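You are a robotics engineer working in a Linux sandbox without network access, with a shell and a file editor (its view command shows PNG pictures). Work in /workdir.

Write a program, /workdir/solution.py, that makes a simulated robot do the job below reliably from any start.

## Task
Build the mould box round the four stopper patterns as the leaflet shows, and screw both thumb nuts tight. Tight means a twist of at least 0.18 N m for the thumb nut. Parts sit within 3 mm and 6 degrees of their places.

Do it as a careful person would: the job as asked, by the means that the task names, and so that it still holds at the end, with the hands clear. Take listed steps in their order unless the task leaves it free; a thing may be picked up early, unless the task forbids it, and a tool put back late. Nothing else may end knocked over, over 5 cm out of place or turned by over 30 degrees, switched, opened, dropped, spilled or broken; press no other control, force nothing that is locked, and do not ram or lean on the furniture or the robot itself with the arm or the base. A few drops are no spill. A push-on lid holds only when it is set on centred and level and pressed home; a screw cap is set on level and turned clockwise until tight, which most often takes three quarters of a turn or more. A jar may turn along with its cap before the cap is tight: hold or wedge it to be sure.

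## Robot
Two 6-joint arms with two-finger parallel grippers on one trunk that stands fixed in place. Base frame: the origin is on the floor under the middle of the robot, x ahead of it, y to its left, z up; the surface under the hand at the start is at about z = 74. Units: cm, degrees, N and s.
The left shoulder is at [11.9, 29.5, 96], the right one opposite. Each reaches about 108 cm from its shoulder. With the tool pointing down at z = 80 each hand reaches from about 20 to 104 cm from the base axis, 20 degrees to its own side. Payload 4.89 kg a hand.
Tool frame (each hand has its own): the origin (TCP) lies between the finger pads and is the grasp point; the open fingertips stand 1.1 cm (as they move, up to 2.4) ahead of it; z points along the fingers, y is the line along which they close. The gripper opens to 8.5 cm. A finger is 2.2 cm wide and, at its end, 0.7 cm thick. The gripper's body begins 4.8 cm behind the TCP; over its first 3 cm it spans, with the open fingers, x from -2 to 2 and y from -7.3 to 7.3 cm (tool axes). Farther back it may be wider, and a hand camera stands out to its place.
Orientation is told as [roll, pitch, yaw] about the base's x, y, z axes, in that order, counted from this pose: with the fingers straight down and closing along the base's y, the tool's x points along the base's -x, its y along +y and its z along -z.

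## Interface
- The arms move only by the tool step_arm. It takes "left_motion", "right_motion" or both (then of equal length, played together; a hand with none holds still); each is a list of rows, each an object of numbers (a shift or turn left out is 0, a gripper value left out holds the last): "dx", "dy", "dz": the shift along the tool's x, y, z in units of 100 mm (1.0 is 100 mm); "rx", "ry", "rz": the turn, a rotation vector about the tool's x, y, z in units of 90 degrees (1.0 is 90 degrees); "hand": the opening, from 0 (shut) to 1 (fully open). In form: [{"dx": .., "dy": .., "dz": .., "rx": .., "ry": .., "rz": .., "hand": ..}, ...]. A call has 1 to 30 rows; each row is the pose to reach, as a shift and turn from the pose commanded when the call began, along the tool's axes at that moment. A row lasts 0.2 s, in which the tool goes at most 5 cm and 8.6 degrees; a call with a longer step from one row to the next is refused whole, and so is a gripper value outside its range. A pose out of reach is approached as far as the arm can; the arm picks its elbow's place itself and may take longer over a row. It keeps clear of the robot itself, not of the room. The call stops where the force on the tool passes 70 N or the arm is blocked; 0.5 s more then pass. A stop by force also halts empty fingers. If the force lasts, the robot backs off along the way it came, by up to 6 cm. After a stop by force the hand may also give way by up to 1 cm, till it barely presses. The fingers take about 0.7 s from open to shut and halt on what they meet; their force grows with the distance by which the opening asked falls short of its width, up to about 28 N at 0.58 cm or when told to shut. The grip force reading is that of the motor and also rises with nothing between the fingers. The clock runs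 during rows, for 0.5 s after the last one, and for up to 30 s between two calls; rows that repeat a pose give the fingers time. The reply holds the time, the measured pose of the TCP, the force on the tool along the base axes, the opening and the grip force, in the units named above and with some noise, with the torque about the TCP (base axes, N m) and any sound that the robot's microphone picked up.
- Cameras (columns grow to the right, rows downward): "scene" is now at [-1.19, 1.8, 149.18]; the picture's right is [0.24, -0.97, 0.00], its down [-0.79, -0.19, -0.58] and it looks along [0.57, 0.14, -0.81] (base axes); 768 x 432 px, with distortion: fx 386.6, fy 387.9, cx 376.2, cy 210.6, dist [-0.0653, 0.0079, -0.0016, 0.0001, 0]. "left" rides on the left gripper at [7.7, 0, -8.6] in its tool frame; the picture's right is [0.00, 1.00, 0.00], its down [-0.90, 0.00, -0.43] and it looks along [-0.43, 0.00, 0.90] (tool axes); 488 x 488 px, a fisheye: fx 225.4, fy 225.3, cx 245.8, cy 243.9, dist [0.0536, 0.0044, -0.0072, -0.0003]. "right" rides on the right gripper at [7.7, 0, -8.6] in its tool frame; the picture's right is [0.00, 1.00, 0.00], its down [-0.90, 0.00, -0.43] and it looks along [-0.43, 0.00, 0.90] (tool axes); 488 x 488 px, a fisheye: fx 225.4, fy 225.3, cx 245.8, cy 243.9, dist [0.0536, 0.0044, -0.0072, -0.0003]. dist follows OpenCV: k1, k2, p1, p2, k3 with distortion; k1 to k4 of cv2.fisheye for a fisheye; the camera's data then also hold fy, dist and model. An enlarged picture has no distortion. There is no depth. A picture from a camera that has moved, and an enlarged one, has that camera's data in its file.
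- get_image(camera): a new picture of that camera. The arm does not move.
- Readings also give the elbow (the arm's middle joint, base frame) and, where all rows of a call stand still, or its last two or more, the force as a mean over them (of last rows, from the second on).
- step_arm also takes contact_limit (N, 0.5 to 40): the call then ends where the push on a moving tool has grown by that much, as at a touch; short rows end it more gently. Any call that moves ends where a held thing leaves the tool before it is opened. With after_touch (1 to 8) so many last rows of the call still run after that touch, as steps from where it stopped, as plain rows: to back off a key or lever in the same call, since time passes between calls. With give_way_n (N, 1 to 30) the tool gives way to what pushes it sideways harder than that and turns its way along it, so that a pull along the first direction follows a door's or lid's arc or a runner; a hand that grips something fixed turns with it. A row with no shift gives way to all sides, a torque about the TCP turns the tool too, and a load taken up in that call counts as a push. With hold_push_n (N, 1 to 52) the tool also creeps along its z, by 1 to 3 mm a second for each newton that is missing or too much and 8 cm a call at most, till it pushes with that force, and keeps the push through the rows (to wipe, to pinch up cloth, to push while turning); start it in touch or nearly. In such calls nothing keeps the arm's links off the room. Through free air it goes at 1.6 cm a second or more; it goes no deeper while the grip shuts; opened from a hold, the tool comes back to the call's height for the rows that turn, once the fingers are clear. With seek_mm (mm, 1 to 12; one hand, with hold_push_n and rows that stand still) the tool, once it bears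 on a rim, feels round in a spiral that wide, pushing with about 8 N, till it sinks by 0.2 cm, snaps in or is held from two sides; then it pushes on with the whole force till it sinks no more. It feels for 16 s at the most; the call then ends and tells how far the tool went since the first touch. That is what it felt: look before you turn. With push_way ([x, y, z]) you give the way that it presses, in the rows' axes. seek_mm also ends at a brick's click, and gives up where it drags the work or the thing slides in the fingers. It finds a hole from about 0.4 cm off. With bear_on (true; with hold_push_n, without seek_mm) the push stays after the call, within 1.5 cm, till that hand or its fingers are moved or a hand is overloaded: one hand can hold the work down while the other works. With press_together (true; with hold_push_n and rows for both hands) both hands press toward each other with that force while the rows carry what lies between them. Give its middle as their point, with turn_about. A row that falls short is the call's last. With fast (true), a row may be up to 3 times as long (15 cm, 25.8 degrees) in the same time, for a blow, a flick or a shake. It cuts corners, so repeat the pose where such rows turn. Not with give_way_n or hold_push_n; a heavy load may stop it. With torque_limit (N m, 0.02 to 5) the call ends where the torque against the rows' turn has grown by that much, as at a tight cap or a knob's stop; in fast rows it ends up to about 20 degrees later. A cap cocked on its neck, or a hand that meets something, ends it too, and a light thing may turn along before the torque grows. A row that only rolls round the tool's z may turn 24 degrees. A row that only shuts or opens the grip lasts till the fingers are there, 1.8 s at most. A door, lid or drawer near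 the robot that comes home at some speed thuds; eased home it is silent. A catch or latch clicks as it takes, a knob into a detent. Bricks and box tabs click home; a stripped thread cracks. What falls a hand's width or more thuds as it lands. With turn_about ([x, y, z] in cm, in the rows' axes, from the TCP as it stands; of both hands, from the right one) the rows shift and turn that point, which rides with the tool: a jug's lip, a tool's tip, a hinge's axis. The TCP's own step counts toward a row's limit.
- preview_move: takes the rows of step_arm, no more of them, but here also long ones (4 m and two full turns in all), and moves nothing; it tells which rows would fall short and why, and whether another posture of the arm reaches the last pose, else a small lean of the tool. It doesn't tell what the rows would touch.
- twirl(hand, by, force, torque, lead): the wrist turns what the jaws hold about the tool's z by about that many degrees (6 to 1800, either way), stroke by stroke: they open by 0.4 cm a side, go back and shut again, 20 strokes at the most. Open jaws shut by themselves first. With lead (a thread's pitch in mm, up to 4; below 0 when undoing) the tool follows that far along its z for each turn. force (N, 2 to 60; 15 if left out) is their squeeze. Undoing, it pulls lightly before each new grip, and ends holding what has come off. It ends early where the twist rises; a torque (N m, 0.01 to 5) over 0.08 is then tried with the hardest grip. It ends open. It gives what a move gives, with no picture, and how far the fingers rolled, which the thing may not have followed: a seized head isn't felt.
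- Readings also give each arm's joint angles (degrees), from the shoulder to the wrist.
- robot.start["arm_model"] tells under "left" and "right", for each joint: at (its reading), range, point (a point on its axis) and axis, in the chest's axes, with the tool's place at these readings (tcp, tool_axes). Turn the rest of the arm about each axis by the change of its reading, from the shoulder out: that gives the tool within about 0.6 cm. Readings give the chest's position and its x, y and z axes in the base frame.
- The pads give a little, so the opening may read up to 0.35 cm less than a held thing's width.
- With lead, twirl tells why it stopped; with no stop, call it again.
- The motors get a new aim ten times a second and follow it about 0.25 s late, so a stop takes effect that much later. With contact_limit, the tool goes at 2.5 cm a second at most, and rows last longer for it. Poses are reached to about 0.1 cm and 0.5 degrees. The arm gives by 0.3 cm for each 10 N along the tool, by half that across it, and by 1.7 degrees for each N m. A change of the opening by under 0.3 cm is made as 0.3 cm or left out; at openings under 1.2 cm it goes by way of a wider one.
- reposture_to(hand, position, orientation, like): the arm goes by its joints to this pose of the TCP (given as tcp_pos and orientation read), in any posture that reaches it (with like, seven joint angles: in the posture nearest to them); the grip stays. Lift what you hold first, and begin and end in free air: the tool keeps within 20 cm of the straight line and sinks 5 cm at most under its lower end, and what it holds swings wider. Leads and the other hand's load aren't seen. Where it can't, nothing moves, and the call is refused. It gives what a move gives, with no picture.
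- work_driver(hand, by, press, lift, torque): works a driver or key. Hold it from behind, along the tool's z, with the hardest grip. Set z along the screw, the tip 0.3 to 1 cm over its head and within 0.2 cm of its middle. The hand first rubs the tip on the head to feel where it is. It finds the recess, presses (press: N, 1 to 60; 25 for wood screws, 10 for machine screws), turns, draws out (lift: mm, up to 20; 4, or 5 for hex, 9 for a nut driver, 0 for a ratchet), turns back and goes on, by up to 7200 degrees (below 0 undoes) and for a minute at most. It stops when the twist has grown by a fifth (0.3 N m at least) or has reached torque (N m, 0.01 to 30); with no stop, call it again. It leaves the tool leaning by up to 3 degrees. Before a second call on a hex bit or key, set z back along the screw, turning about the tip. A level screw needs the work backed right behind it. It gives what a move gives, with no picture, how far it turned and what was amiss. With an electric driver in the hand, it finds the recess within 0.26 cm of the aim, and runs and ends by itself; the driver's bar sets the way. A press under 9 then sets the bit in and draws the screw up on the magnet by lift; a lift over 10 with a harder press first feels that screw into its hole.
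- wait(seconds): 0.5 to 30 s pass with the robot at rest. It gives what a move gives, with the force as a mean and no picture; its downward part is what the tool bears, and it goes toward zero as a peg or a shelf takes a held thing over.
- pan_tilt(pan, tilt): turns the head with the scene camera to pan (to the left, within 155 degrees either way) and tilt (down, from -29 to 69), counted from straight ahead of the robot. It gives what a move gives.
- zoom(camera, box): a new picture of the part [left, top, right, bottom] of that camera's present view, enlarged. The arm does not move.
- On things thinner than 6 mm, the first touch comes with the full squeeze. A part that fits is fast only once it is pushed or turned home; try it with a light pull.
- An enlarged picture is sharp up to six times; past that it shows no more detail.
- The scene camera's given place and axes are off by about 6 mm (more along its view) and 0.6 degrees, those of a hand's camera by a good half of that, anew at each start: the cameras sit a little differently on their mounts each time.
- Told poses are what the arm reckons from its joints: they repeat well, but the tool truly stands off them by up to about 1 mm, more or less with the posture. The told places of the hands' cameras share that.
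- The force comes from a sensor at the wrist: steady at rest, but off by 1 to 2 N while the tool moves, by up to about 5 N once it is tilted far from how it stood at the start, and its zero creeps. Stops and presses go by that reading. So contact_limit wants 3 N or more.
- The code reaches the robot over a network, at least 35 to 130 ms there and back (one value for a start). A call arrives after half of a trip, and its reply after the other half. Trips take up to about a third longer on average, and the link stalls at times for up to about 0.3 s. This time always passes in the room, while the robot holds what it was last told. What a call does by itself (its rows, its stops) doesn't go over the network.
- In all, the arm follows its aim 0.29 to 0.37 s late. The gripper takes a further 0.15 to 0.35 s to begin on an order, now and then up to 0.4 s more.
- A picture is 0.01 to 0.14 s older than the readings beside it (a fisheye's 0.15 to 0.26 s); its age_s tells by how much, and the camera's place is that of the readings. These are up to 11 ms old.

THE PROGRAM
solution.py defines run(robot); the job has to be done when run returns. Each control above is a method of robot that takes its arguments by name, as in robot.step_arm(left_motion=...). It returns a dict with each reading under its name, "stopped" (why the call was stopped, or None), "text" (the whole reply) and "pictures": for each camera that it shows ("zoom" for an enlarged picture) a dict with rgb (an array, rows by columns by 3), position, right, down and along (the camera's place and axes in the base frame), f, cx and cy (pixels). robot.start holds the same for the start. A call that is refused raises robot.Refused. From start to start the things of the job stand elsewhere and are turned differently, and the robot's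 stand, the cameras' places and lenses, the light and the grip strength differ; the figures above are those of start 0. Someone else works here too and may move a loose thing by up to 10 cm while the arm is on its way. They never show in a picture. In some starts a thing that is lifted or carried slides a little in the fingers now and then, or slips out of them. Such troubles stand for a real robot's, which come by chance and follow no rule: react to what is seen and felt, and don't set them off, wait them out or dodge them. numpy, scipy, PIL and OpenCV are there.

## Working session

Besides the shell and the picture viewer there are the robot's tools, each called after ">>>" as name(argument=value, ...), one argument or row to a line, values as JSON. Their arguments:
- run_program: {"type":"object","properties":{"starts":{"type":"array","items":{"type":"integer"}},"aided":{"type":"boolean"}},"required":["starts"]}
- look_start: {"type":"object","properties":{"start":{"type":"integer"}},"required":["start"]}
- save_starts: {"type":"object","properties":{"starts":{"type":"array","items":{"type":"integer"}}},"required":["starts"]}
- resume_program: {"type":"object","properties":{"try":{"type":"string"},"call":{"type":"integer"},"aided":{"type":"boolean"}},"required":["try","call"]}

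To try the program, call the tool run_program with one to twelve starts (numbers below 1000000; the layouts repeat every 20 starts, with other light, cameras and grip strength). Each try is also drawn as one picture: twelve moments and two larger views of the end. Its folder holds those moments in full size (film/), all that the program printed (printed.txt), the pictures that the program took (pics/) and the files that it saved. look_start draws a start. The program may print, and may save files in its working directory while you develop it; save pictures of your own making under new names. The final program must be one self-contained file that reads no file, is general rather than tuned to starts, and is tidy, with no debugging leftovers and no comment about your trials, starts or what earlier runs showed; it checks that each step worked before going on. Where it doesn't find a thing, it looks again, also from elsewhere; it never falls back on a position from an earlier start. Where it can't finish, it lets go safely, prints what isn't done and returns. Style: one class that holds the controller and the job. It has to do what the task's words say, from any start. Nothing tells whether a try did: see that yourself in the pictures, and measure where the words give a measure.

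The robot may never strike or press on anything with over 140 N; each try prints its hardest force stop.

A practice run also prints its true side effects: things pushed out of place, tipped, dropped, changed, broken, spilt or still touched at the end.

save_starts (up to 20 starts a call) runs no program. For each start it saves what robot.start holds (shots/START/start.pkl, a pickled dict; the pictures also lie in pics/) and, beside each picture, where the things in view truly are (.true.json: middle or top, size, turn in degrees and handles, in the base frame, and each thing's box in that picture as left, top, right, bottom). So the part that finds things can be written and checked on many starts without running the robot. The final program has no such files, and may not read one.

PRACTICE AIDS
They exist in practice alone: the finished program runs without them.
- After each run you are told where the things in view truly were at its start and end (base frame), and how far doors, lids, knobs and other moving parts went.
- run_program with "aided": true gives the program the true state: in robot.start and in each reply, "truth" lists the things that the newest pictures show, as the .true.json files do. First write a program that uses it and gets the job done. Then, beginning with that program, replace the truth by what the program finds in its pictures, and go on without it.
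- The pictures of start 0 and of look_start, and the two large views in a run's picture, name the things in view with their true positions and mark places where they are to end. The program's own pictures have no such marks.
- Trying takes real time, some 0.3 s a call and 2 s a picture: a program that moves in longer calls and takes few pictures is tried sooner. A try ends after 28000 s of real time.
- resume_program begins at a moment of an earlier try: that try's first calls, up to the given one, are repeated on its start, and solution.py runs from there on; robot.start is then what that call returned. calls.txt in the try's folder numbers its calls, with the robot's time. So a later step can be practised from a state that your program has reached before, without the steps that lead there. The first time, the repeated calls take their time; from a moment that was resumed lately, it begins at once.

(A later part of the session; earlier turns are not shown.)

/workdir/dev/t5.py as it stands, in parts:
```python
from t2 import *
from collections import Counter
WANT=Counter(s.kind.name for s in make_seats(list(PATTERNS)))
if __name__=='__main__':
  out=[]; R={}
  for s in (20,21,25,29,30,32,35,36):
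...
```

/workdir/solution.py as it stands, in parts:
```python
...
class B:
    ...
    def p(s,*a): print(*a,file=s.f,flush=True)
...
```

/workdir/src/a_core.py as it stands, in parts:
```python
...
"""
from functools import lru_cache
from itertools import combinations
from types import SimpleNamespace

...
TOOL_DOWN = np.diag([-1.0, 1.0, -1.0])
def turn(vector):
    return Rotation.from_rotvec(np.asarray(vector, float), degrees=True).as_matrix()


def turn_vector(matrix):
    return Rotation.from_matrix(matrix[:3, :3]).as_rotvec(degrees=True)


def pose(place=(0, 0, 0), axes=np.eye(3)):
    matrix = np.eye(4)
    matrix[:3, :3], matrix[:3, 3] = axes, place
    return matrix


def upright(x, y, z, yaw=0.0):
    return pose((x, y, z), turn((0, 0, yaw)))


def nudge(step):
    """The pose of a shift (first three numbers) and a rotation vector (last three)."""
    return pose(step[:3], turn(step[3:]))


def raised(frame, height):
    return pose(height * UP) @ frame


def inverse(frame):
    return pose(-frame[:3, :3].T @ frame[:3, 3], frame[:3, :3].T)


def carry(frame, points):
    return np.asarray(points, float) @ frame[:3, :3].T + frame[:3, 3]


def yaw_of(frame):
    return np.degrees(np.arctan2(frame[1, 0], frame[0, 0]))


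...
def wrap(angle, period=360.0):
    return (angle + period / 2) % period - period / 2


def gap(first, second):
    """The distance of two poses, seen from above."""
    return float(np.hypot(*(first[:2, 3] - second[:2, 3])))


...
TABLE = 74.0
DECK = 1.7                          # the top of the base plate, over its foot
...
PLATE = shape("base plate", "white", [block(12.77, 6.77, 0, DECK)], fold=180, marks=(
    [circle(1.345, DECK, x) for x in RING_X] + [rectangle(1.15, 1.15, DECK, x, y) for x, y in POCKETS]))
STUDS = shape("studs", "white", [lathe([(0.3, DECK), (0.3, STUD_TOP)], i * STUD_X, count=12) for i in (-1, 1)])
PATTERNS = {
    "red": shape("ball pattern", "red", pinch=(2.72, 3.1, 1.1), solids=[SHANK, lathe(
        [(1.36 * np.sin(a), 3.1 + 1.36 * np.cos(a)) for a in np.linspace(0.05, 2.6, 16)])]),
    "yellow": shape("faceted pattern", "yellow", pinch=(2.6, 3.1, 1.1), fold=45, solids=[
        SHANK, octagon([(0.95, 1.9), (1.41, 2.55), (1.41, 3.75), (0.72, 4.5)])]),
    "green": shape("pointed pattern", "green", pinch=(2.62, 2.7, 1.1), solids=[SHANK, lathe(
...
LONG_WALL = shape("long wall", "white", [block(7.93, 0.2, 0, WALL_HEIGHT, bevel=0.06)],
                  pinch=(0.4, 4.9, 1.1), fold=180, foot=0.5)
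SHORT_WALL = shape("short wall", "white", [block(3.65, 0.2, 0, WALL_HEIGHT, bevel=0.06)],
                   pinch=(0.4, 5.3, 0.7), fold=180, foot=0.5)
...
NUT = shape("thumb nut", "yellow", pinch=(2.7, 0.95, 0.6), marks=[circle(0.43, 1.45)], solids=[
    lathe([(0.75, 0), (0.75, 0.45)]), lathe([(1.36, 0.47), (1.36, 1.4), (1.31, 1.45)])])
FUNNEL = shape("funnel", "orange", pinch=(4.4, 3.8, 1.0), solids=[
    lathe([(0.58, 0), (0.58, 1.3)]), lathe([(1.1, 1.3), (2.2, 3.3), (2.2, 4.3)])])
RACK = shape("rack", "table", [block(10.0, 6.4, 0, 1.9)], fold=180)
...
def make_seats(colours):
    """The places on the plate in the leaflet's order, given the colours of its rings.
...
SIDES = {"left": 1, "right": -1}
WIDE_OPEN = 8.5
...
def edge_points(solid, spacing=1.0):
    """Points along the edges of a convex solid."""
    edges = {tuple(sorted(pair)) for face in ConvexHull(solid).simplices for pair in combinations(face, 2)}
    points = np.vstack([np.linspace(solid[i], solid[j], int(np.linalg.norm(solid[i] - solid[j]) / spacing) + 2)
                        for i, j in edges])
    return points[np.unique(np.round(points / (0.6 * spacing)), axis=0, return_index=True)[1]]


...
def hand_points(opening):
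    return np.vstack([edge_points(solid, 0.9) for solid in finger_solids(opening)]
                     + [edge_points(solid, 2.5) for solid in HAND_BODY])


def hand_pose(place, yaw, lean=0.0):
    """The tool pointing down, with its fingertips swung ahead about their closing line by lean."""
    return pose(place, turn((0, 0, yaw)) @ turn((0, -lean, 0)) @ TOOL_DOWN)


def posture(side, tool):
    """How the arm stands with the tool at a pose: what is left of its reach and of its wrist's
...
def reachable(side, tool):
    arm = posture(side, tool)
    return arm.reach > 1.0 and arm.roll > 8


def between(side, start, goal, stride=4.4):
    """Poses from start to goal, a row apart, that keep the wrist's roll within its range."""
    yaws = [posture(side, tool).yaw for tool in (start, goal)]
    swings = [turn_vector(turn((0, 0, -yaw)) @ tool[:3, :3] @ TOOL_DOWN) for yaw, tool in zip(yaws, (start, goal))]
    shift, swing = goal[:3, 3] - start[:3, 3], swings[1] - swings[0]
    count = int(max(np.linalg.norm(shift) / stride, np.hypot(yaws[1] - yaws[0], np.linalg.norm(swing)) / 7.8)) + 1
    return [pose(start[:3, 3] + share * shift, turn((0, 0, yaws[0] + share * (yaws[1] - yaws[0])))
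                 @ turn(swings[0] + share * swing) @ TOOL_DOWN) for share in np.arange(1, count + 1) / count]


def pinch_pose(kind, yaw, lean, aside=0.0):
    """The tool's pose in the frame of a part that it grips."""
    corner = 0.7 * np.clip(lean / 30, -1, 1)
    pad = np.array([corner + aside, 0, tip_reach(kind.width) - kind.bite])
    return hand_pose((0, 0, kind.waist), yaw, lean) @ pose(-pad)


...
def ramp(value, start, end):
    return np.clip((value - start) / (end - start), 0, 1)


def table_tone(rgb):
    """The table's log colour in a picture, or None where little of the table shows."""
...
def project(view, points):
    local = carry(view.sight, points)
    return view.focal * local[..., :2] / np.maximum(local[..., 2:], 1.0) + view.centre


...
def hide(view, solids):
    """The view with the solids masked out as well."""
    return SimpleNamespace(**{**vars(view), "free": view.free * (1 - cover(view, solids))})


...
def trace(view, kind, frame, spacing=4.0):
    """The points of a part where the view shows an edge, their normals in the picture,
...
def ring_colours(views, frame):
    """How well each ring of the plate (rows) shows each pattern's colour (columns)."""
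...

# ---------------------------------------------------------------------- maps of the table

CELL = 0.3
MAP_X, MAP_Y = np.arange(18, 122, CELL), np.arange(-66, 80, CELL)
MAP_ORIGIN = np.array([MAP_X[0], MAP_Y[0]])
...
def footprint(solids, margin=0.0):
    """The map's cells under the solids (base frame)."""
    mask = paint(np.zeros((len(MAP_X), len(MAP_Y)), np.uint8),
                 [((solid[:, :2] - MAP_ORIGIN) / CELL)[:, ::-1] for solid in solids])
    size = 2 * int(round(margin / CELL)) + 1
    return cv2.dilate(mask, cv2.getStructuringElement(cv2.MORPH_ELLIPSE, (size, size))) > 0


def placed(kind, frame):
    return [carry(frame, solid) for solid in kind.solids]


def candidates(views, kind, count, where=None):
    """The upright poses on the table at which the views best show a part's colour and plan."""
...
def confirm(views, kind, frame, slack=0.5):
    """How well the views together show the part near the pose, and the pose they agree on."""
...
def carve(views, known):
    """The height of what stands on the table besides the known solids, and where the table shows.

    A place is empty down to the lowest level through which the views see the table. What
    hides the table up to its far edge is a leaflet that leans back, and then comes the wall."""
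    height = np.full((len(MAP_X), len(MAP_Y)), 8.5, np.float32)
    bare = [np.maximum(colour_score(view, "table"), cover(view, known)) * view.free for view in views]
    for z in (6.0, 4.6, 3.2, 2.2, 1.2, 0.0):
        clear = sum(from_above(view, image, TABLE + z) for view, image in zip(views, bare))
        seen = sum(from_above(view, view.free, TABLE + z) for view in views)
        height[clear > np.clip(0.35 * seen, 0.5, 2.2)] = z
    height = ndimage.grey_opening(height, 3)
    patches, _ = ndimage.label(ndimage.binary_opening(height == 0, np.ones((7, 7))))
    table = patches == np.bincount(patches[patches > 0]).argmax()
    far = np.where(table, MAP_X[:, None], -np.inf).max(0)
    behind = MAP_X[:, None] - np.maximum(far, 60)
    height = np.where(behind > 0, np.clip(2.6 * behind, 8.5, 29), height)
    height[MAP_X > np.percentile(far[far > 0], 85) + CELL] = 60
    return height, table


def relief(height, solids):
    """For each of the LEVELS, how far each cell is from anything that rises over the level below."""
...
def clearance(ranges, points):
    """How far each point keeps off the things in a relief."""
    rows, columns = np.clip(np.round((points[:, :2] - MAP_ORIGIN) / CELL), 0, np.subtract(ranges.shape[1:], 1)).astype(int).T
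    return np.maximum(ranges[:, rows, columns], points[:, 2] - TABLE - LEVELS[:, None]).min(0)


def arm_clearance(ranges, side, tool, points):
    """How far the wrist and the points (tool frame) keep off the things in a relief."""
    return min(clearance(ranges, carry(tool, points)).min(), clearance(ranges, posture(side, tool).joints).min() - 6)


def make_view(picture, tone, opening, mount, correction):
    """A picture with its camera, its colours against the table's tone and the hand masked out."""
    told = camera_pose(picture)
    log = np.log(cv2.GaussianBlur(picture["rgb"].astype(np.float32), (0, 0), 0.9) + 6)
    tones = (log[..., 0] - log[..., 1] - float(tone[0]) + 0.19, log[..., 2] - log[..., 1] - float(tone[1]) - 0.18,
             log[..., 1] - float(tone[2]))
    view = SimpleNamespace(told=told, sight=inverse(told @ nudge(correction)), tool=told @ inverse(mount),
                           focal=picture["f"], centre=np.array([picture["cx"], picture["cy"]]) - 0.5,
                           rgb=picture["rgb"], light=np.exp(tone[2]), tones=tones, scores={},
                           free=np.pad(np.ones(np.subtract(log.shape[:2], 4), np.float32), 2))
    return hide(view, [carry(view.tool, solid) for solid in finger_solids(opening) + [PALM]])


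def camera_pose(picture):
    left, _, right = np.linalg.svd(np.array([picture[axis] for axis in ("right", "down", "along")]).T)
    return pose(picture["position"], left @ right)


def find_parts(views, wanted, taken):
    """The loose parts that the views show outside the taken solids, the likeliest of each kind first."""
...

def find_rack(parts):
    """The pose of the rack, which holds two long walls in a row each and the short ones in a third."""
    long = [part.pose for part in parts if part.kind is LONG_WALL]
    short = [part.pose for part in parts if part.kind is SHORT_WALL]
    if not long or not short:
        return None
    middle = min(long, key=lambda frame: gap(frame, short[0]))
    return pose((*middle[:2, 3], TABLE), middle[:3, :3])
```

```bash
cd /workdir && cat > src/b_job.py <<'E'


# ---------------------------------------------------------------------- the job

SURVEY_LANES = {"left": (54, 34, 14), "right": (-42, -23, -4)}
SURVEY_STOPS = ((44, 0), (61, 0), (77, 0), (80, 20))    # x and lean
SURVEY_Z = 108.0
CLEAR_Z = TABLE + 11.5      # over every loose thing
TIGHT = 0.26                # N m
PITCH = 1.0                 # mm


class MouldBuilder:
    """The controller of the two arms, and the job that it does with them.

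    One arm works at a time while the other is parked. A step that goes wrong raises
    RuntimeError, or LookupError where a thing is not where it was seen last."""

    def __init__(self, robot):
        self.robot, self.now = robot, robot.start
        self.side = None
        self.lens = {side: robot.start["pictures"][side] for side in SIDES}
        self.mount = {side: inverse(self.tool(side)) @ camera_pose(self.lens[side]) for side in SIDES}
        self.correction = {side: np.zeros(6) for side in SIDES}
        self.tone = {side: np.array([0.19, -0.18, 4.5]) for side in SIDES}
        self.plate = self.rack = self.height = self.held = None
        self.seats, self.parts = [], []

    # ------------------------------------------------------------------ moving

    def tool(self, side=None):
        side = side or self.side
        axes = Rotation.from_euler("xyz", self.now[f"{side}_orientation"], degrees=True).as_matrix()
        return pose(self.now[f"{side}_tcp_pos"], axes @ TOOL_DOWN)

    def opening(self):
        return self.now[f"{self.side}_gripper_width"]

    def step(self, shifts, opening=None, **options):
        """One call of step_arm, with a row for each pose in the tool's frame."""
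        rows = [dict(zip(("dx", "dy", "dz", "rx", "ry", "rz"),
                         np.r_[shift[:3, 3] / 10, turn_vector(shift) / 90].tolist())) for shift in shifts]
        if opening is not None:
            rows[0]["hand"] = float(np.clip(opening / WIDE_OPEN, 0, 1))
        self.now = self.robot.step_arm(**{f"{self.side}_motion": rows}, **options)
        dev.step(self, len(rows), opening, options)  # DEV
        if self.held and abs(self.opening() - self.held.kind.width) > 0.3:
            kind, self.held = self.held.kind, None
            raise LookupError(f"the {kind.name} slipped out of the fingers")
        return self.now["stopped"]

    def follow(self, path, opening=None, rest=0, **options):
        """Takes the tool through the poses and rests at the last. Tells why it stopped short, if so."""
        path = list(path) + [path[-1]] * rest
        while path:
            path[:1] = between(self.side, self.tool(), path[0], stride=4.9)
            shifts = list(takewhile(lambda shift: np.linalg.norm(turn_vector(shift)) < 165,
                                    (inverse(self.tool()) @ tool for tool in path[:30])))
            stopped = self.step(shifts, opening, **options)
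            if stopped:
                return stopped
            if np.linalg.norm((self.tool() - path[len(shifts) - 1])[:3, 3]) > 1.5:
                return "it fell short"
            del path[:len(shifts)]
        return None

    def move(self, goal, stride=4.0, **options):
        return self.follow([pulled_in(self.side, tool) for tool in between(self.side, self.tool(), goal, stride)],
                           **options)

    def settle(self, goal):
        """Takes out what is left of the way to a pose close by."""
        for _ in range(3):
            miss = inverse(self.tool()) @ goal
            if np.hypot(*miss[:2, 3]) < 0.03 and np.linalg.norm(turn_vector(miss)) < 0.3 and abs(miss[2, 3]) < 0.1:
                break
            if self.move(goal, stride=0.3, rest=1, contact_limit=6):
                raise RuntimeError("the hand touched something while it lined up")

    def set_opening(self, opening):
        self.step([pose()], opening)

    def known_solids(self, but=None):
        things = [(part.kind, part.pose) for part in self.parts if part is not but]
        if self.rack is not None:
            things.append((RACK, self.rack))
        return [solid for kind, frame in things for solid in placed(kind, frame)] + self.built_solids() + placed(
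            PLATE, self.plate)

    def built_solids(self):
        return placed(STUDS, self.plate) + [solid for seat in self.seats if seat.filled
                                            for solid in placed(seat.kind, self.plate @ seat.pose)]

    def travel(self, goal, opening=None):
        """Goes up, across and down to a pose by the lowest way that keeps off everything."""
        points = hand_points(round(max(self.opening(), opening or 0) + 0.3))
        if self.held:
            points = np.vstack([points] + [edge_points(solid) for solid in placed(self.held.kind, self.held.grip)])
        if self.height is None:
            path = route(self.side, self.tool(), goal, SURVEY_Z, 0)
        else:
            path = best_route(relief(self.height, self.known_solids()), self.side, self.tool(), goal, points)
        stopped = self.follow(path, opening, rest=3)
        if stopped:
            raise RuntimeError(f"the {self.side} arm was stopped on its way: {stopped}")

    def park(self):
        self.travel(hand_pose((42, 62 * SIDES[self.side], SURVEY_Z), 0))

    def take_turn(self, side):
        if self.side not in (None, side):
            self.park()
        self.side = side

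    # ------------------------------------------------------------------ looking

    def look(self, point, radius):
        """An enlarged view from the working hand of what lies within radius of a point."""
        lens = self.lens[self.side]
        x, y, z = carry(inverse(self.tool() @ self.mount[self.side]), point)
        angle = np.arctan2(np.hypot(x, y), z)
        middle = (lens["cx"], lens["cy"]) + lens["f"] * angle * np.array([x, y]) / max(np.hypot(x, y), 1e-6)
        half = int(np.clip(lens["f"] * np.arctan2(radius, np.linalg.norm([x, y, z])), 41, 125))
        left, top = (int(np.clip(place, half + 40, len(lens["rgb"]) - half - 40)) - half for place in middle)
        box = [left, top, left + 2 * half, top + 2 * half]
        picture = self.robot.zoom(camera=self.side, box=box)["pictures"]["zoom"]
        tone = table_tone(picture["rgb"])
        if tone is not None:
            self.tone[self.side] = tone
        view = make_view(picture, self.tone[self.side], self.opening(), self.mount[self.side],
                         self.correction[self.side])
        dev.picture(self, view, picture)  # DEV
        return view

    def scan(self, side):
        """Views of the arm's half of the table."""
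        self.take_turn(side)
        views = []
        for lane, y in enumerate(SURVEY_LANES[side]):
            for x, lean in SURVEY_STOPS[::-1] if lane % 2 else SURVEY_STOPS:
                if self.move(hand_pose((x, y, SURVEY_Z), 0, lean), opening=WIDE_OPEN, rest=1) is None:
                    views.append(self.look((x + 3 + 0.8 * lean, y, TABLE), 30))
        return views

    def survey(self):
        """Finds the plate, the loose parts and all else that stands on the table."""
        views = {}
        for side in SIDES:
            self.take_turn(side)
            self.travel(hand_pose((SURVEY_STOPS[0][0], SURVEY_LANES[side][0], SURVEY_Z), 0))
            views[side] = self.scan(side)
        everything = views["left"] + views["right"]
        self.find_plate(everything)
        if not self.seats:
            for side in reversed(SIDES):
                self.calibrate(side)
                for view in views[side]:
                    view.sight = inverse(view.told @ nudge(self.correction[side]))
            self.seats = make_seats(read_rings(everything, self.plate))
        wanted = Counter(seat.kind.name for seat in self.seats if not seat.filled)
        self.parts = find_parts(everything, wanted, placed(PLATE, self.plate))
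        self.rack = find_rack(self.parts, self.rack)
        self.height = carve(everything, self.known_solids())
        dev.survey(self)  # DEV

    def find_plate(self, views):
        found = candidates(views, PLATE, 4)
        if not self.seats:
            scores = [ring_colours(views, frame).max(0).min() for frame in found]
        else:
            found = [frame @ upright(0, 0, 0, 180 * (abs(wrap(yaw_of(frame) - yaw_of(self.plate))) > 90))
                     for frame in found]
            fits = [fit(views, PLATE, frame, (1, 1, 0, 0, 0, 3), search=0.8) for frame in found]
            found, scores = [frame for frame, _ in fits], [support for _, support in fits]
        if max(scores, default=0) < 0.2:
            raise LookupError("the base plate was not found")
        self.plate = found[int(np.argmax(scores))]

    def calibrate(self, side):
        """Finds how the hand's camera sits, from views of the plate at several turns and places."""
        self.take_turn(side)
        middle, views = carry(self.plate, (0, 0, DECK)), []
        heading = np.degrees(np.arctan2(middle[1] - 42 * SIDES[side], middle[0] - 6)) + 12 * SIDES[side]
        for turned, shift in ((-135, (0, 0, 33)), (-45, (0, 6, 30)), (0, (4, -8, 33)), (0, (-6, 4, 24)),
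                              (45, (0, -6, 30)), (135, (0, 0, 33))):
            tool = hand_pose(middle + turn((0, 0, heading + turned)) @ shift, heading + turned)
            if self.move(tool, rest=3) is None:
                views.append(hide(self.look(middle, 15), placed(STUDS, self.plate)))
        self.move(raised(self.tool(), SURVEY_Z - self.tool()[2, 3]))
        correction, plate, support = calibrate(views, self.plate)
        dev.log("calibrated", side, correction, plate[:2, 3], yaw_of(plate), support)  # DEV
        if support < 0.6:
            raise LookupError("the base plate could not be measured")
        self.correction[side], self.plate = correction, plate

    def measure(self, part):
        """Measures a loose part from where the hand is, and gives the view."""
        kind = part.kind
        view = self.look(carry(part.pose, (0, 0, kind.height / 2)), max(6.5, kind.half[0] + 2))
        quality, frame = confirm([view], kind, part.pose, slack=1.0)
        loose = 0.6 * (kind is FUNNEL)
        lean = 3 * (kind in (LONG_WALL, SHORT_WALL))
        frame, support = fit([view], kind, frame, (0.5, 0.5, loose, lean, 0, 8 * bool(kind.fold)), search=0.35)
        dev.fit(self, "part", view, kind, part.pose, frame, quality, support)  # DEV
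        if quality < 0.35 or support < 0.4:
            raise LookupError(f"the {kind.name} is not where it was")
        part.pose = frame
        return view

    def measure_plate(self, seat):
        """Measures the plate from over a seat."""
        solids = self.built_solids() + (placed(self.held.kind, self.tool() @ self.held.grip) if self.held else [])
        middle = carry(self.plate, (0.6 * seat.pose[0, 3], 0.6 * seat.pose[1, 3], DECK))
        view = hide(self.look(middle, 14), solids)
        level = upright(*self.plate[:2, 3], TABLE, yaw_of(self.plate))
        frame, support = fit([view], PLATE, level, (0.5, 0.5, 0.1, 0, 0, 2), search=0.5)
        dev.fit(self, "plate", view, PLATE, self.plate, frame, 0, support)  # DEV
        if support < 0.5:
            raise LookupError("the base plate is not where it was")
        self.plate = frame

    def measure_held(self, guess):
        """How the held part sits in the tool's frame, as the hand's camera sees it."""
        kind = self.held.kind
        view = self.look(carry(self.tool() @ guess, (0, 0, kind.height / 2)), max(4.0, kind.half[0] + 1))
        frame, support = fit([view], kind, view.tool @ guess, (0.4, 0.1, 0.4, 0.5, 6, 0.5), search=0.3)
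        dev.fit(self, "held", view, kind, view.tool @ guess, frame, 0, support)  # DEV
        return inverse(view.tool) @ frame, support

    def check_grip(self):
        """Follows up a slide of the held part in the fingers."""
        seen, support = self.measure_held(self.held.seen)

    # ------------------------------------------------------------------ planning

    def place_options(self, seat, side, lean):
        """The poses on the plate, each with its grip, in which the arm can seat the part."""
        options = []
        for angle in seat.turns if seat.roomy or not lean else ():
            spot = seat.pose @ upright(0, 0, 0, angle)
            pinch = pinch_pose(seat.kind, lean, seat.aside * spot[1, 0])
            tool = self.plate @ spot @ pinch
            if reachable(side, tool) and reachable(side, raised(tool, seat.depth + 4)):
                options.append((strain(side, tool), spot, pinch))
        return sorted(options, key=lambda option: option[0])

    def plan(self, seat, parts):
        """The part, the arm and the grip that have the most room. Without a spot, that arm
        cannot seat the part so and has to set it down nearer first."""
        kind, plans = seat.kind, []
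        points = hand_points(round(kind.width + 1.4, 1))
        for part in parts:
            ranges = relief(self.height, self.known_solids(but=part))
            for lean, side in product((0, 15, -15, 30, -30, 45, -45), SIDES):
                if lean and plans and min(plan.cost for plan in plans) < abs(lean) / 10:
                    break
                cost, spot, pinch = (self.place_options(seat, side, lean) or [(6, None, pinch_pose(kind, lean))])[0]
                if spot is None and kind.fold == 180:
                    continue
                for angle in np.arange(0, 360, kind.fold or 15):
                    frame = upright(*part.pose[:3, 3], yaw_of(part.pose) + angle)
                    tool = frame @ pinch
                    if reachable(side, tool) and reachable(side, raised(tool, 4)):
                        room = arm_clearance(ranges, side, tool, points)
                        plans.append(SimpleNamespace(
                            part=part, side=side, angle=angle, pinch=pinch, spot=spot, room=room, lean=lean,
                            cost=cost + strain(side, tool) + abs(lean) / 10 + 0.3 * (side != self.side)
                            + crowding(room) + 3 * part.misses))
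        if not plans:
            raise LookupError(f"no {kind.name} is within reach")
        return min(plans, key=lambda plan: plan.cost)

    def free_spot(self):
        """A pose on the bare table, within easy reach of both arms, to set the held part down at."""
        ranges, spots = relief(self.height, self.known_solids()), []
        points = hand_points(round(self.held.kind.width + 1.4, 1))
        for x, y in product(range(38, 76, 3), range(-27, 28, 3)):
            room = clearance(ranges, np.array([[x, y, TABLE]]))[0]
            far = max(np.hypot(x - 6, y - 42), np.hypot(x - 6, y + 42))
            for yaw in range(0, 360, 45) if room > 4 and far < 86 else ():
                frame = upright(x, y, TABLE, yaw)
                tool = frame @ inverse(self.held.grip)
                if reachable(self.side, tool):
                    spots.append((crowding(arm_clearance(ranges, self.side, tool, points) - 2) - min(room, 8) / 2
                                  + strain(self.side, tool) + gap(tool, self.tool()) / 100, frame))
        if not spots:
            raise RuntimeError("there is no room on the table to set the part down")
        return min(spots, key=lambda spot: spot[0])[1]

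    # ------------------------------------------------------------------ handling

    def fetch(self, seat):
        """Picks up a part for the seat, and gives the plan that it went by."""
        kind = seat.kind
        parts = [part for part in self.parts if part.kind is kind]
        for _ in range(4):
            plan = self.plan(seat, parts)
            dev.log("plan", kind.name, plan.side, plan.part.pose[:3, 3], "angle", plan.angle, "lean", plan.lean, "room", plan.room, "cost", plan.cost, "direct", plan.spot is not None)  # DEV
            part, parts, before = plan.part, [plan.part], plan.part.pose
            tool = upright(*before[:3, 3], yaw_of(before) + plan.angle) @ plan.pinch
            self.take_turn(plan.side)
            self.travel(raised(tool, CLEAR_Z + 2.4 - tool[2, 3]), opening=kind.width + 1.4)
            self.measure(part)
            change = inverse(before) @ part.pose
            if gap(before, part.pose) < 0.7 and abs(yaw_of(change)) < 8:
                break
        else:
            raise LookupError(f"the {kind.name} did not stay in its place")
        waist = carry(part.pose, (0, 0, kind.waist))
        frame = upright(*waist[:2], part.pose[2, 3], yaw_of(part.pose) + plan.angle)
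        tool = frame @ plan.pinch
        if self.move(raised(tool, 1.0), stride=1.0, contact_limit=6) or self.move(
                tool, stride=0.25, rest=1, contact_limit=6):
            part.misses += 1
            raise LookupError(f"the fingers met something on their way to the {kind.name}")
        self.settle(tool)
        self.set_opening(0)
        if abs(self.opening() - kind.width) > 0.25:
            part.misses += 1
            raise LookupError(f"the fingers missed the {kind.name}")
        grip = inverse(plan.pinch)
        grip[[0, 2], 3] = (inverse(self.tool()) @ frame)[[0, 2], 3]
        self.parts.remove(part)
        self.held = SimpleNamespace(kind=kind, grip=grip, seen=grip)
        self.held.seen, _ = self.measure_held(grip)
        if self.move(raised(self.tool(), 3), stride=0.6, contact_limit=20):
            raise RuntimeError(f"the {kind.name} is stuck")
        return plan

    def release(self):
        """Opens the fingers a little and draws them straight up."""
        self.held = None
        self.set_opening(self.opening() + 0.8)
        self.move(raised(self.tool(), 3), stride=0.6)

    def set_down(self):
        """Stands the held part on a free spot of the table."""
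        kind, frame = self.held.kind, self.free_spot()
        self.travel(raised(frame, CLEAR_Z - TABLE) @ inverse(self.held.grip))
        self.check_grip()
        tool = frame @ inverse(self.held.grip)
        if not self.move(raised(tool, 0.7), stride=1.0, contact_limit=6):
            self.move(raised(tool, -0.6), stride=0.08, contact_limit=4)
        self.parts.append(SimpleNamespace(kind=kind, pose=frame, quality=1.0, misses=0))
        self.release()

    def deliver(self, seat, spot):
        """Takes the held part to its seat and lowers it in."""
        def goal():
            return self.plate @ spot @ inverse(self.held.grip)

        self.travel(raised(goal(), CLEAR_Z + 0.5 - TABLE - spot[2, 3]))
        self.measure_plate(seat)
        self.check_grip()
        self.settle(raised(goal(), self.tool()[2, 3] - goal()[2, 3]))
        if self.move(raised(goal(), seat.depth + 0.8), stride=1.0, rest=3, contact_limit=6):
            raise RuntimeError(f"the {seat.kind.name} met something over its seat")
        self.measure_plate(seat)
        self.check_grip()
        self.settle(raised(goal(), seat.depth + 0.4))
        if seat.kind is NUT:
            self.screw_on(seat, goal())
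        else:
            self.insert(seat, goal())

    def insert(self, seat, goal):
        def left():
            return self.tool()[2, 3] - goal[2, 3]

        stopped = self.move(raised(goal, max(seat.depth - 0.6, 0.3)), stride=0.08, contact_limit=5)
        if not stopped and left() > 0.8:
            stopped = self.move(raised(goal, 0.5), stride=0.3, contact_limit=10)
        if not stopped:
            self.move(raised(goal, -0.6), stride=0.08, contact_limit=8)
        dev.log("touch: left", left(), "of", seat.depth)  # DEV
        if left() > seat.depth - 0.3:
            self.step([pose()] * 5, hold_push_n=10, seek_mm=3)
            dev.log("sought: left", left())  # DEV
        self.step([pose()] * 6, hold_push_n=10)
        dev.log("pressed: left", left(), "off", (inverse(goal) @ self.tool())[:3, 3])  # DEV
        if left() > 0.3:
            raise RuntimeError(f"the {seat.kind.name} did not go home")
        self.release()

    def screw_on(self, seat, goal):
        def left():
            return self.tool()[2, 3] - goal[2, 3]

        self.move(raised(goal, seat.depth - 1.0), stride=0.08, contact_limit=4)
        dev.log("touch: left", left(), "of", seat.depth)  # DEV
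        self.step([nudge((0, 0, 0, 0, 0, angle)) for angle in range(10, 121, 10)], hold_push_n=4)
        dev.log("turned: left", left())  # DEV
        self.held = None
        for _ in range(5):
            self.now = self.robot.twirl(hand=self.side, by=1080, force=15, torque=TIGHT, lead=PITCH)
            dev.step(self, 0, None, "twirl")  # DEV
            dev.log("twirled: left", left())  # DEV
            if self.now["stopped"]:
                break
        self.move(raised(self.tool(), 3), stride=0.6)

    def inspect(self, seat):
        """Tells whether the part sits in its seat."""
        self.move(raised(self.tool(), 6), rest=3, opening=WIDE_OPEN * 0.6)
        frame = self.plate @ seat.pose
        view = self.look(carry(frame, (0, 0, seat.kind.height / 2)), max(5.0, seat.kind.half[0] + 2))
        seen, support = fit([view], seat.kind, frame, (0.3, 0.3, 0.3, 2, 2, 2 * bool(seat.kind.fold)))
        dev.fit(self, "seated", view, seat.kind, frame, seen, 0, support)  # DEV
        return True

    def install(self, seat):
        """Fills a seat, starting over where something goes wrong."""
        for _ in range(5):
            try:
                plan = self.fetch(seat)
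                if plan.spot is None:
                    self.set_down()
                    continue
                self.deliver(seat, plan.spot)
                seat.filled = self.inspect(seat)
                if seat.filled:
                    return
            except (RuntimeError, LookupError) as trouble:
                dev.log("TROUBLE", repr(trouble))  # DEV
                raise  # DEV
        raise RuntimeError(f"the {seat.kind.name} could not be put in")

    def run(self):
        for side in SIDES:
            self.take_turn(side)
        self.park()
        self.survey()
        for seat in self.seats:
            dev.log("=====", seat.kind.name, seat.pose[:2, 3])  # DEV
            self.install(seat)
        self.park()


def run(robot):
    dev.run(MouldBuilder, robot)  # DEV
    return  # DEV
    MouldBuilder(robot).run()
E
python - <<'E'
s=open('src/a_core.py').read()
s=s.replace('from functools import lru_cache\nfrom itertools import combinations\n','from collections import Counter\nfrom functools import lru_cache\nfrom itertools import combinations, product, takewhile\n')
s=s.replace('''def between(side, start, goal, stride=4.4):''','''def strain(side, tool):
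    """A cost that rises as the arm nears its limits or reaches across to the other side."""
    arm = posture(side, tool)
    return (2 * ramp(arm.reach, 8, 1) + ramp(arm.roll, 60, 8) + 0.2 * ramp(arm.roll, 175, 60)
            + 3 * ramp(tool[1, 3] * SIDES[side], 0, -45))


def crowding(room):
    """A cost that rises as the room round the hand shrinks."""
    return float(np.interp(room, (-3, 0, 0.4, 1.0, 2.0), (60, 25, 8, 1.5, 0)))


def pulled_in(side, tool):
    """The pose, shifted toward the shoulder as far as the arm's reach calls for."""
    inward = np.array([6.0, 42.0 * SIDES[side], tool[2, 3]]) - tool[:3, 3]
    for _ in range(4):
        short = 0.9 - posture(side, tool).reach
        if short < 0.01 or np.linalg.norm(inward) < 50:
            break
        tool = pose(short * inward / np.linalg.norm(inward)) @ tool
    return tool


def between(side, start, goal, stride=4.0):''')
s=s.replace('''def pinch_pose(kind, yaw, lean, aside=0.0):''','''def route(side, start, goal, z, back):
    """Poses that go up to the level z, across (back cm nearer to the robot) and down to the goal."""
    high = [raised(tool, max(z - tool[2, 3], 0)) for tool in (start, goal)]
    near = [pose((-np.clip(tool[0, 3] - 60, 0, back), 0, 0)) @ tool for tool in high]
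    corners = [start, high[0], near[0], near[1], high[1], goal]
    return [pulled_in(side, tool) for first, second in zip(corners, corners[1:])
            if second is goal or not np.allclose(first, second) for tool in between(side, first, second)]


def pinch_pose(kind, lean, aside=0.0):''').replace("hand_pose((0, 0, kind.waist), yaw, lean)","hand_pose((0, 0, kind.waist), 0, lean)")
s=s.replace('''def make_view(''','''def best_route(ranges, side, start, goal, points):
    """The lowest route on which the points (tool frame) pass over all loose things and keep off the rest."""
    floor = max(TABLE + 11.4 - (points @ tool[2, :3]).min() for tool in (start, goal))
    routes = []
    for lift, back in product((0, 3, 7, 12, 18), (0, 8, 20)):
        path = route(side, start, goal, max(floor, min(start[2, 3], goal[2, 3])) + lift, back)
        rooms = np.array([arm_clearance(ranges, side, tool, points) for tool in path])
        routes.append((5 * (np.maximum(2.5 - rooms, 0) ** 3).sum() + lift / 10 + back / 10, path))
        if rooms.min() > 2.0:
            break
    return min(routes, key=lambda option: option[0])[1]


def make_view(''')
s=s.replace("    return height, table\n","    return height\n").replace('known solids, and where the table shows.','known solids.')
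s=s.replace('def find_rack(parts):','def find_rack(parts, last):').replace('''    if not long or not short:
        return None''','''    if len(long) < 2 or not short:
        return last''')
s=s.replace('''

# ---------------------------------------------------------------------- maps of the table
''','''

def read_rings(views, frame):
    """The colours of the plate's rings, along its x."""
    colours = [list(PATTERNS)[column] for column in ring_colours(views, frame).argmax(1)]
    if len(set(colours)) < len(PATTERNS):
        raise LookupError("the rings of the base plate could not be told apart")
    return colours


# ---------------------------------------------------------------------- maps of the table
''')
open('src/a_core.py','w').write(s)
E
cat > src/dev.py <<'E'


import os, pickle, time, traceback
class Dev:
    def __init__(s):
        s.f=None; s.n=0; s.calls=0; s.t0=time.time(); s.pics=[]
    def fmt(s,a):
        if isinstance(a,np.ndarray): return np.array2string(a,precision=2,suppress_small=True,separator=',',max_line_width=200).replace(' ','')
        if isinstance(a,(float,np.floating)): return '%.2f'%a
        return str(a)
    def log(s,*a):
        if s.f is None: s.f=open('log.txt','w'); os.makedirs('ov',exist_ok=True); os.makedirs('raw',exist_ok=True)
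        print(*[s.fmt(x) for x in a],file=s.f,flush=True)
    def step(s,b,n,opening,options):
        s.calls+=1; r=b.now; h=b.side; s.truth=r.get('truth',getattr(s,'truth',None))
        head=r['text'].split('time:')[0].strip().replace('\n',' ')
        s.log('   .',s.calls,h[0],'t%.0f'%r['time'],'n%d'%n,options or '',np.array(r[h+'_tcp_pos']),np.array(r[h+'_orientation']),'F',np.array(r[h+'_ft_force']),'M',np.array(r[h+'_moment']),'w',r[h+'_gripper_width'],r[h+'_gripper_force'],'STOP '+str(r['stopped']) if r['stopped'] else '',head if (r['stopped'] or options=='twirl' or len(head)>60) else '', *[f'{k}={v}' for k,v in r.items() if 'sound' in k or 'heard' in k])
    def picture(s,b,view,picture):
        s.calls+=1; s.n+=1; view.n=s.n
        if s.f is None: s.log('start')
        cv2.imwrite('raw/%03d.jpg'%s.n,picture['rgb'][...,::-1],[cv2.IMWRITE_JPEG_QUALITY,96])
        s.pics.append(dict(n=s.n,call=s.calls,side=b.side,pic={k:v for k,v in picture.items() if k!='rgb'},tone=b.tone[b.side],opening=b.opening(),mount=b.mount[b.side],correction=b.correction[b.side]))
    def fit(s,b,tag,view,kind,before,after,quality,support):
        d=inverse(before)@after
        s.log('  fit',tag,'#%d'%view.n,kind.name,after[:3,3],'yaw',yaw_of(after),'d',d[:3,3],turn_vector(d),'q',float(quality),'sup',float(support))
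        s.pics[-1].setdefault('fits',[]).append(dict(tag=tag,kind=kind.name,before=before,after=after,free=np.packbits(view.free>0)))
        im=(255*(view.rgb/255.)**.75*(.6+.4*view.free[...,None])).astype(np.uint8)
        for u in project(view,carry(after,trace(view,kind,after)[0])):
            if 0<=u[0]<487 and 0<=u[1]<487: im[int(round(u[1])),int(round(u[0]))]=(0,255,255)
        cv2.putText(im,'%d %s %s q%.2f s%.2f'%(view.n,tag,kind.name,quality,support),(4,16),0,.5,(255,255,0))
        cv2.imwrite('ov/%03d_%s.jpg'%(view.n,tag),im[...,::-1],[cv2.IMWRITE_JPEG_QUALITY,93])
    def survey(s,b):
        s.log('survey plate',b.plate[:2,3],yaw_of(b.plate),' '.join('%s%.2f(%.0f,%.0f)'%(p.kind.name[:3],p.quality,*p.pose[:2,3]) for p in b.parts))
        im=cv2.applyColorMap(np.clip(b.height*8+(b.height>0)*30,0,255).astype(np.uint8),cv2.COLORMAP_TURBO); im[footprint(b.known_solids())]=255
        cv2.imwrite('ov/%03d_map.png'%s.n,im[::-1,::-1])
    def run(s,cls,robot):
        b=cls(robot)
        try: b.run()
        except Exception as e:
            s.log(traceback.format_exc()); print('EXC',repr(e))
        s.log('END filled',sum(x.filled for x in b.seats),'calls',s.calls,'real',time.time()-s.t0,'sim',b.now['time'])
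        print('filled',sum(x.filled for x in b.seats))
        pickle.dump(s.pics,open('views.pkl','wb'))
dev=Dev()
E
cat > build.sh <<'E'
#!/bin/bash
# build.sh [final]
cd /workdir
if [ "$1" = final ]; then cat src/a_core.py src/b_job.py | grep -v '# DEV$' > solution.py
else cat src/a_core.py src/b_job.py src/dev.py > solution.py; fi
python -c "import ast;ast.parse(open('solution.py').read())" && python -m pyflakes solution.py 2>/dev/null | head
E
chmod +x build.sh && ./build.sh && python -c "
import solution as s, numpy as np
print(vars(s.posture('left',s.hand_pose((59.59,52.32,103.42),0))))
print(vars(s.posture('right',s.hand_pose((55.47,-7.76,107.75),0))))
print(len(s.hand_points(4.0)))
"
```

```text
{'reach': np.float64(28.402951175671497), 'roll': np.float64(149.88632958299178), 'yaw': np.float64(-1.4210854715202004e-14), 'joints': array([[ 59.59      ,  52.32      , 127.62      ],
       [ 50.53532438,  48.07584526, 127.62      ],
       [ 44.84815703,  60.20911059, 127.62      ]])}
{'reach': np.float64(21.206579348491182), 'roll': np.float64(153.18066904197624), 'yaw': np.float64(0.0), 'joints': array([[ 55.47      ,  -7.76      , 131.95      ],
       [ 46.18639521, -11.47681075, 131.95      ],
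       [ 51.16692162, -23.91684117, 131.95      ]])}
643
```

>>> run_program(
  starts=[0],
)

```text
start 0: the program ran to its end; ended at 225 s after 149 calls; force stops 0; side effects: none; picture: runs/009_start0/film.png
truly, at the start (base frame, cm): mould box base middle [51.1, 14.5, 78.8], turned -59.0 degrees; ball stopper pattern middle [77.2, -24.7, 76.2], turned 127.0 degrees; faceted stopper pattern middle [35.1, -18.2, 76.2], turned -7.0 degrees; pointed stopper pattern middle [35.0, 1.4, 76.5], turned 45.0 degrees; drum stopper pattern middle [64.5, 33.5, 76.0], turned -28.0 degrees; locating dome middle [59.2, -16.6, 74.9], turned -88.0 degrees; locating dome middle [66.5, 4.7, 74.9], turned 164.0 degrees; locating dome middle [65.7, -5.9, 74.9], turned 92.0 degrees; locating dome middle [63.6, -19.4, 74.9], turned -20.0 degrees; corner post middle [69.5, 58.6, 77.5], turned 11.0 degrees; corner post middle [93.3, 48.5, 77.5], turned 37.0 degrees; corner post middle [67.9, -1.9, 77.5], turned -134.0 degrees; corner post middle [64.8, 46.2, 77.5], turned 126.0 degrees; long wall middle [50.2, 46.4, 77.5], turned -90.0 degrees; long wall middle [54.6, 46.4, 77.5], turned -90.0 degrees; short wall middle [59.0, 51.2, 77.5], turned -90.0 degrees
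truly, at the end (base frame, cm): mould box base middle [51.1, 14.5, 78.8], turned -59.0 degrees; ball stopper pattern middle [77.2, -24.7, 76.2], turned 127.0 degrees; faceted stopper pattern middle [41.8, -7.7, 75.3], turned -90.0 degrees; pointed stopper pattern middle [52.0, 13.0, 78.3], turned 41.0 degrees; drum stopper pattern middle [53.8, 10.1, 77.8], turned -88.0 degrees; locating dome middle [59.2, -16.6, 74.9], turned -88.0 degrees; locating dome middle [66.5, 4.7, 74.9], turned 164.0 degrees; locating dome middle [65.7, -5.9, 74.9], turned 92.0 degrees; locating dome middle [63.6, -19.4, 74.9], turned -20.0 degrees; corner post middle [69.5, 58.6, 77.5], turned 11.0 degrees; corner post middle [93.3, 48.5, 77.5], turned 37.0 degrees; corner post middle [67.9, -1.9, 77.5], turned -134.0 degrees; corner post middle [64.8, 46.2, 77.5], turned 126.0 degrees; long wall middle [50.2, 46.4, 77.5], turned -90.0 degrees; long wall middle [54.6, 46.4, 77.5], turned -90.0 degrees; short wall middle [59.0, 51.2, 77.5], turned -90.0 degrees
EXC LookupError('the faceted pattern slipped out of the fingers')
filled 2
```

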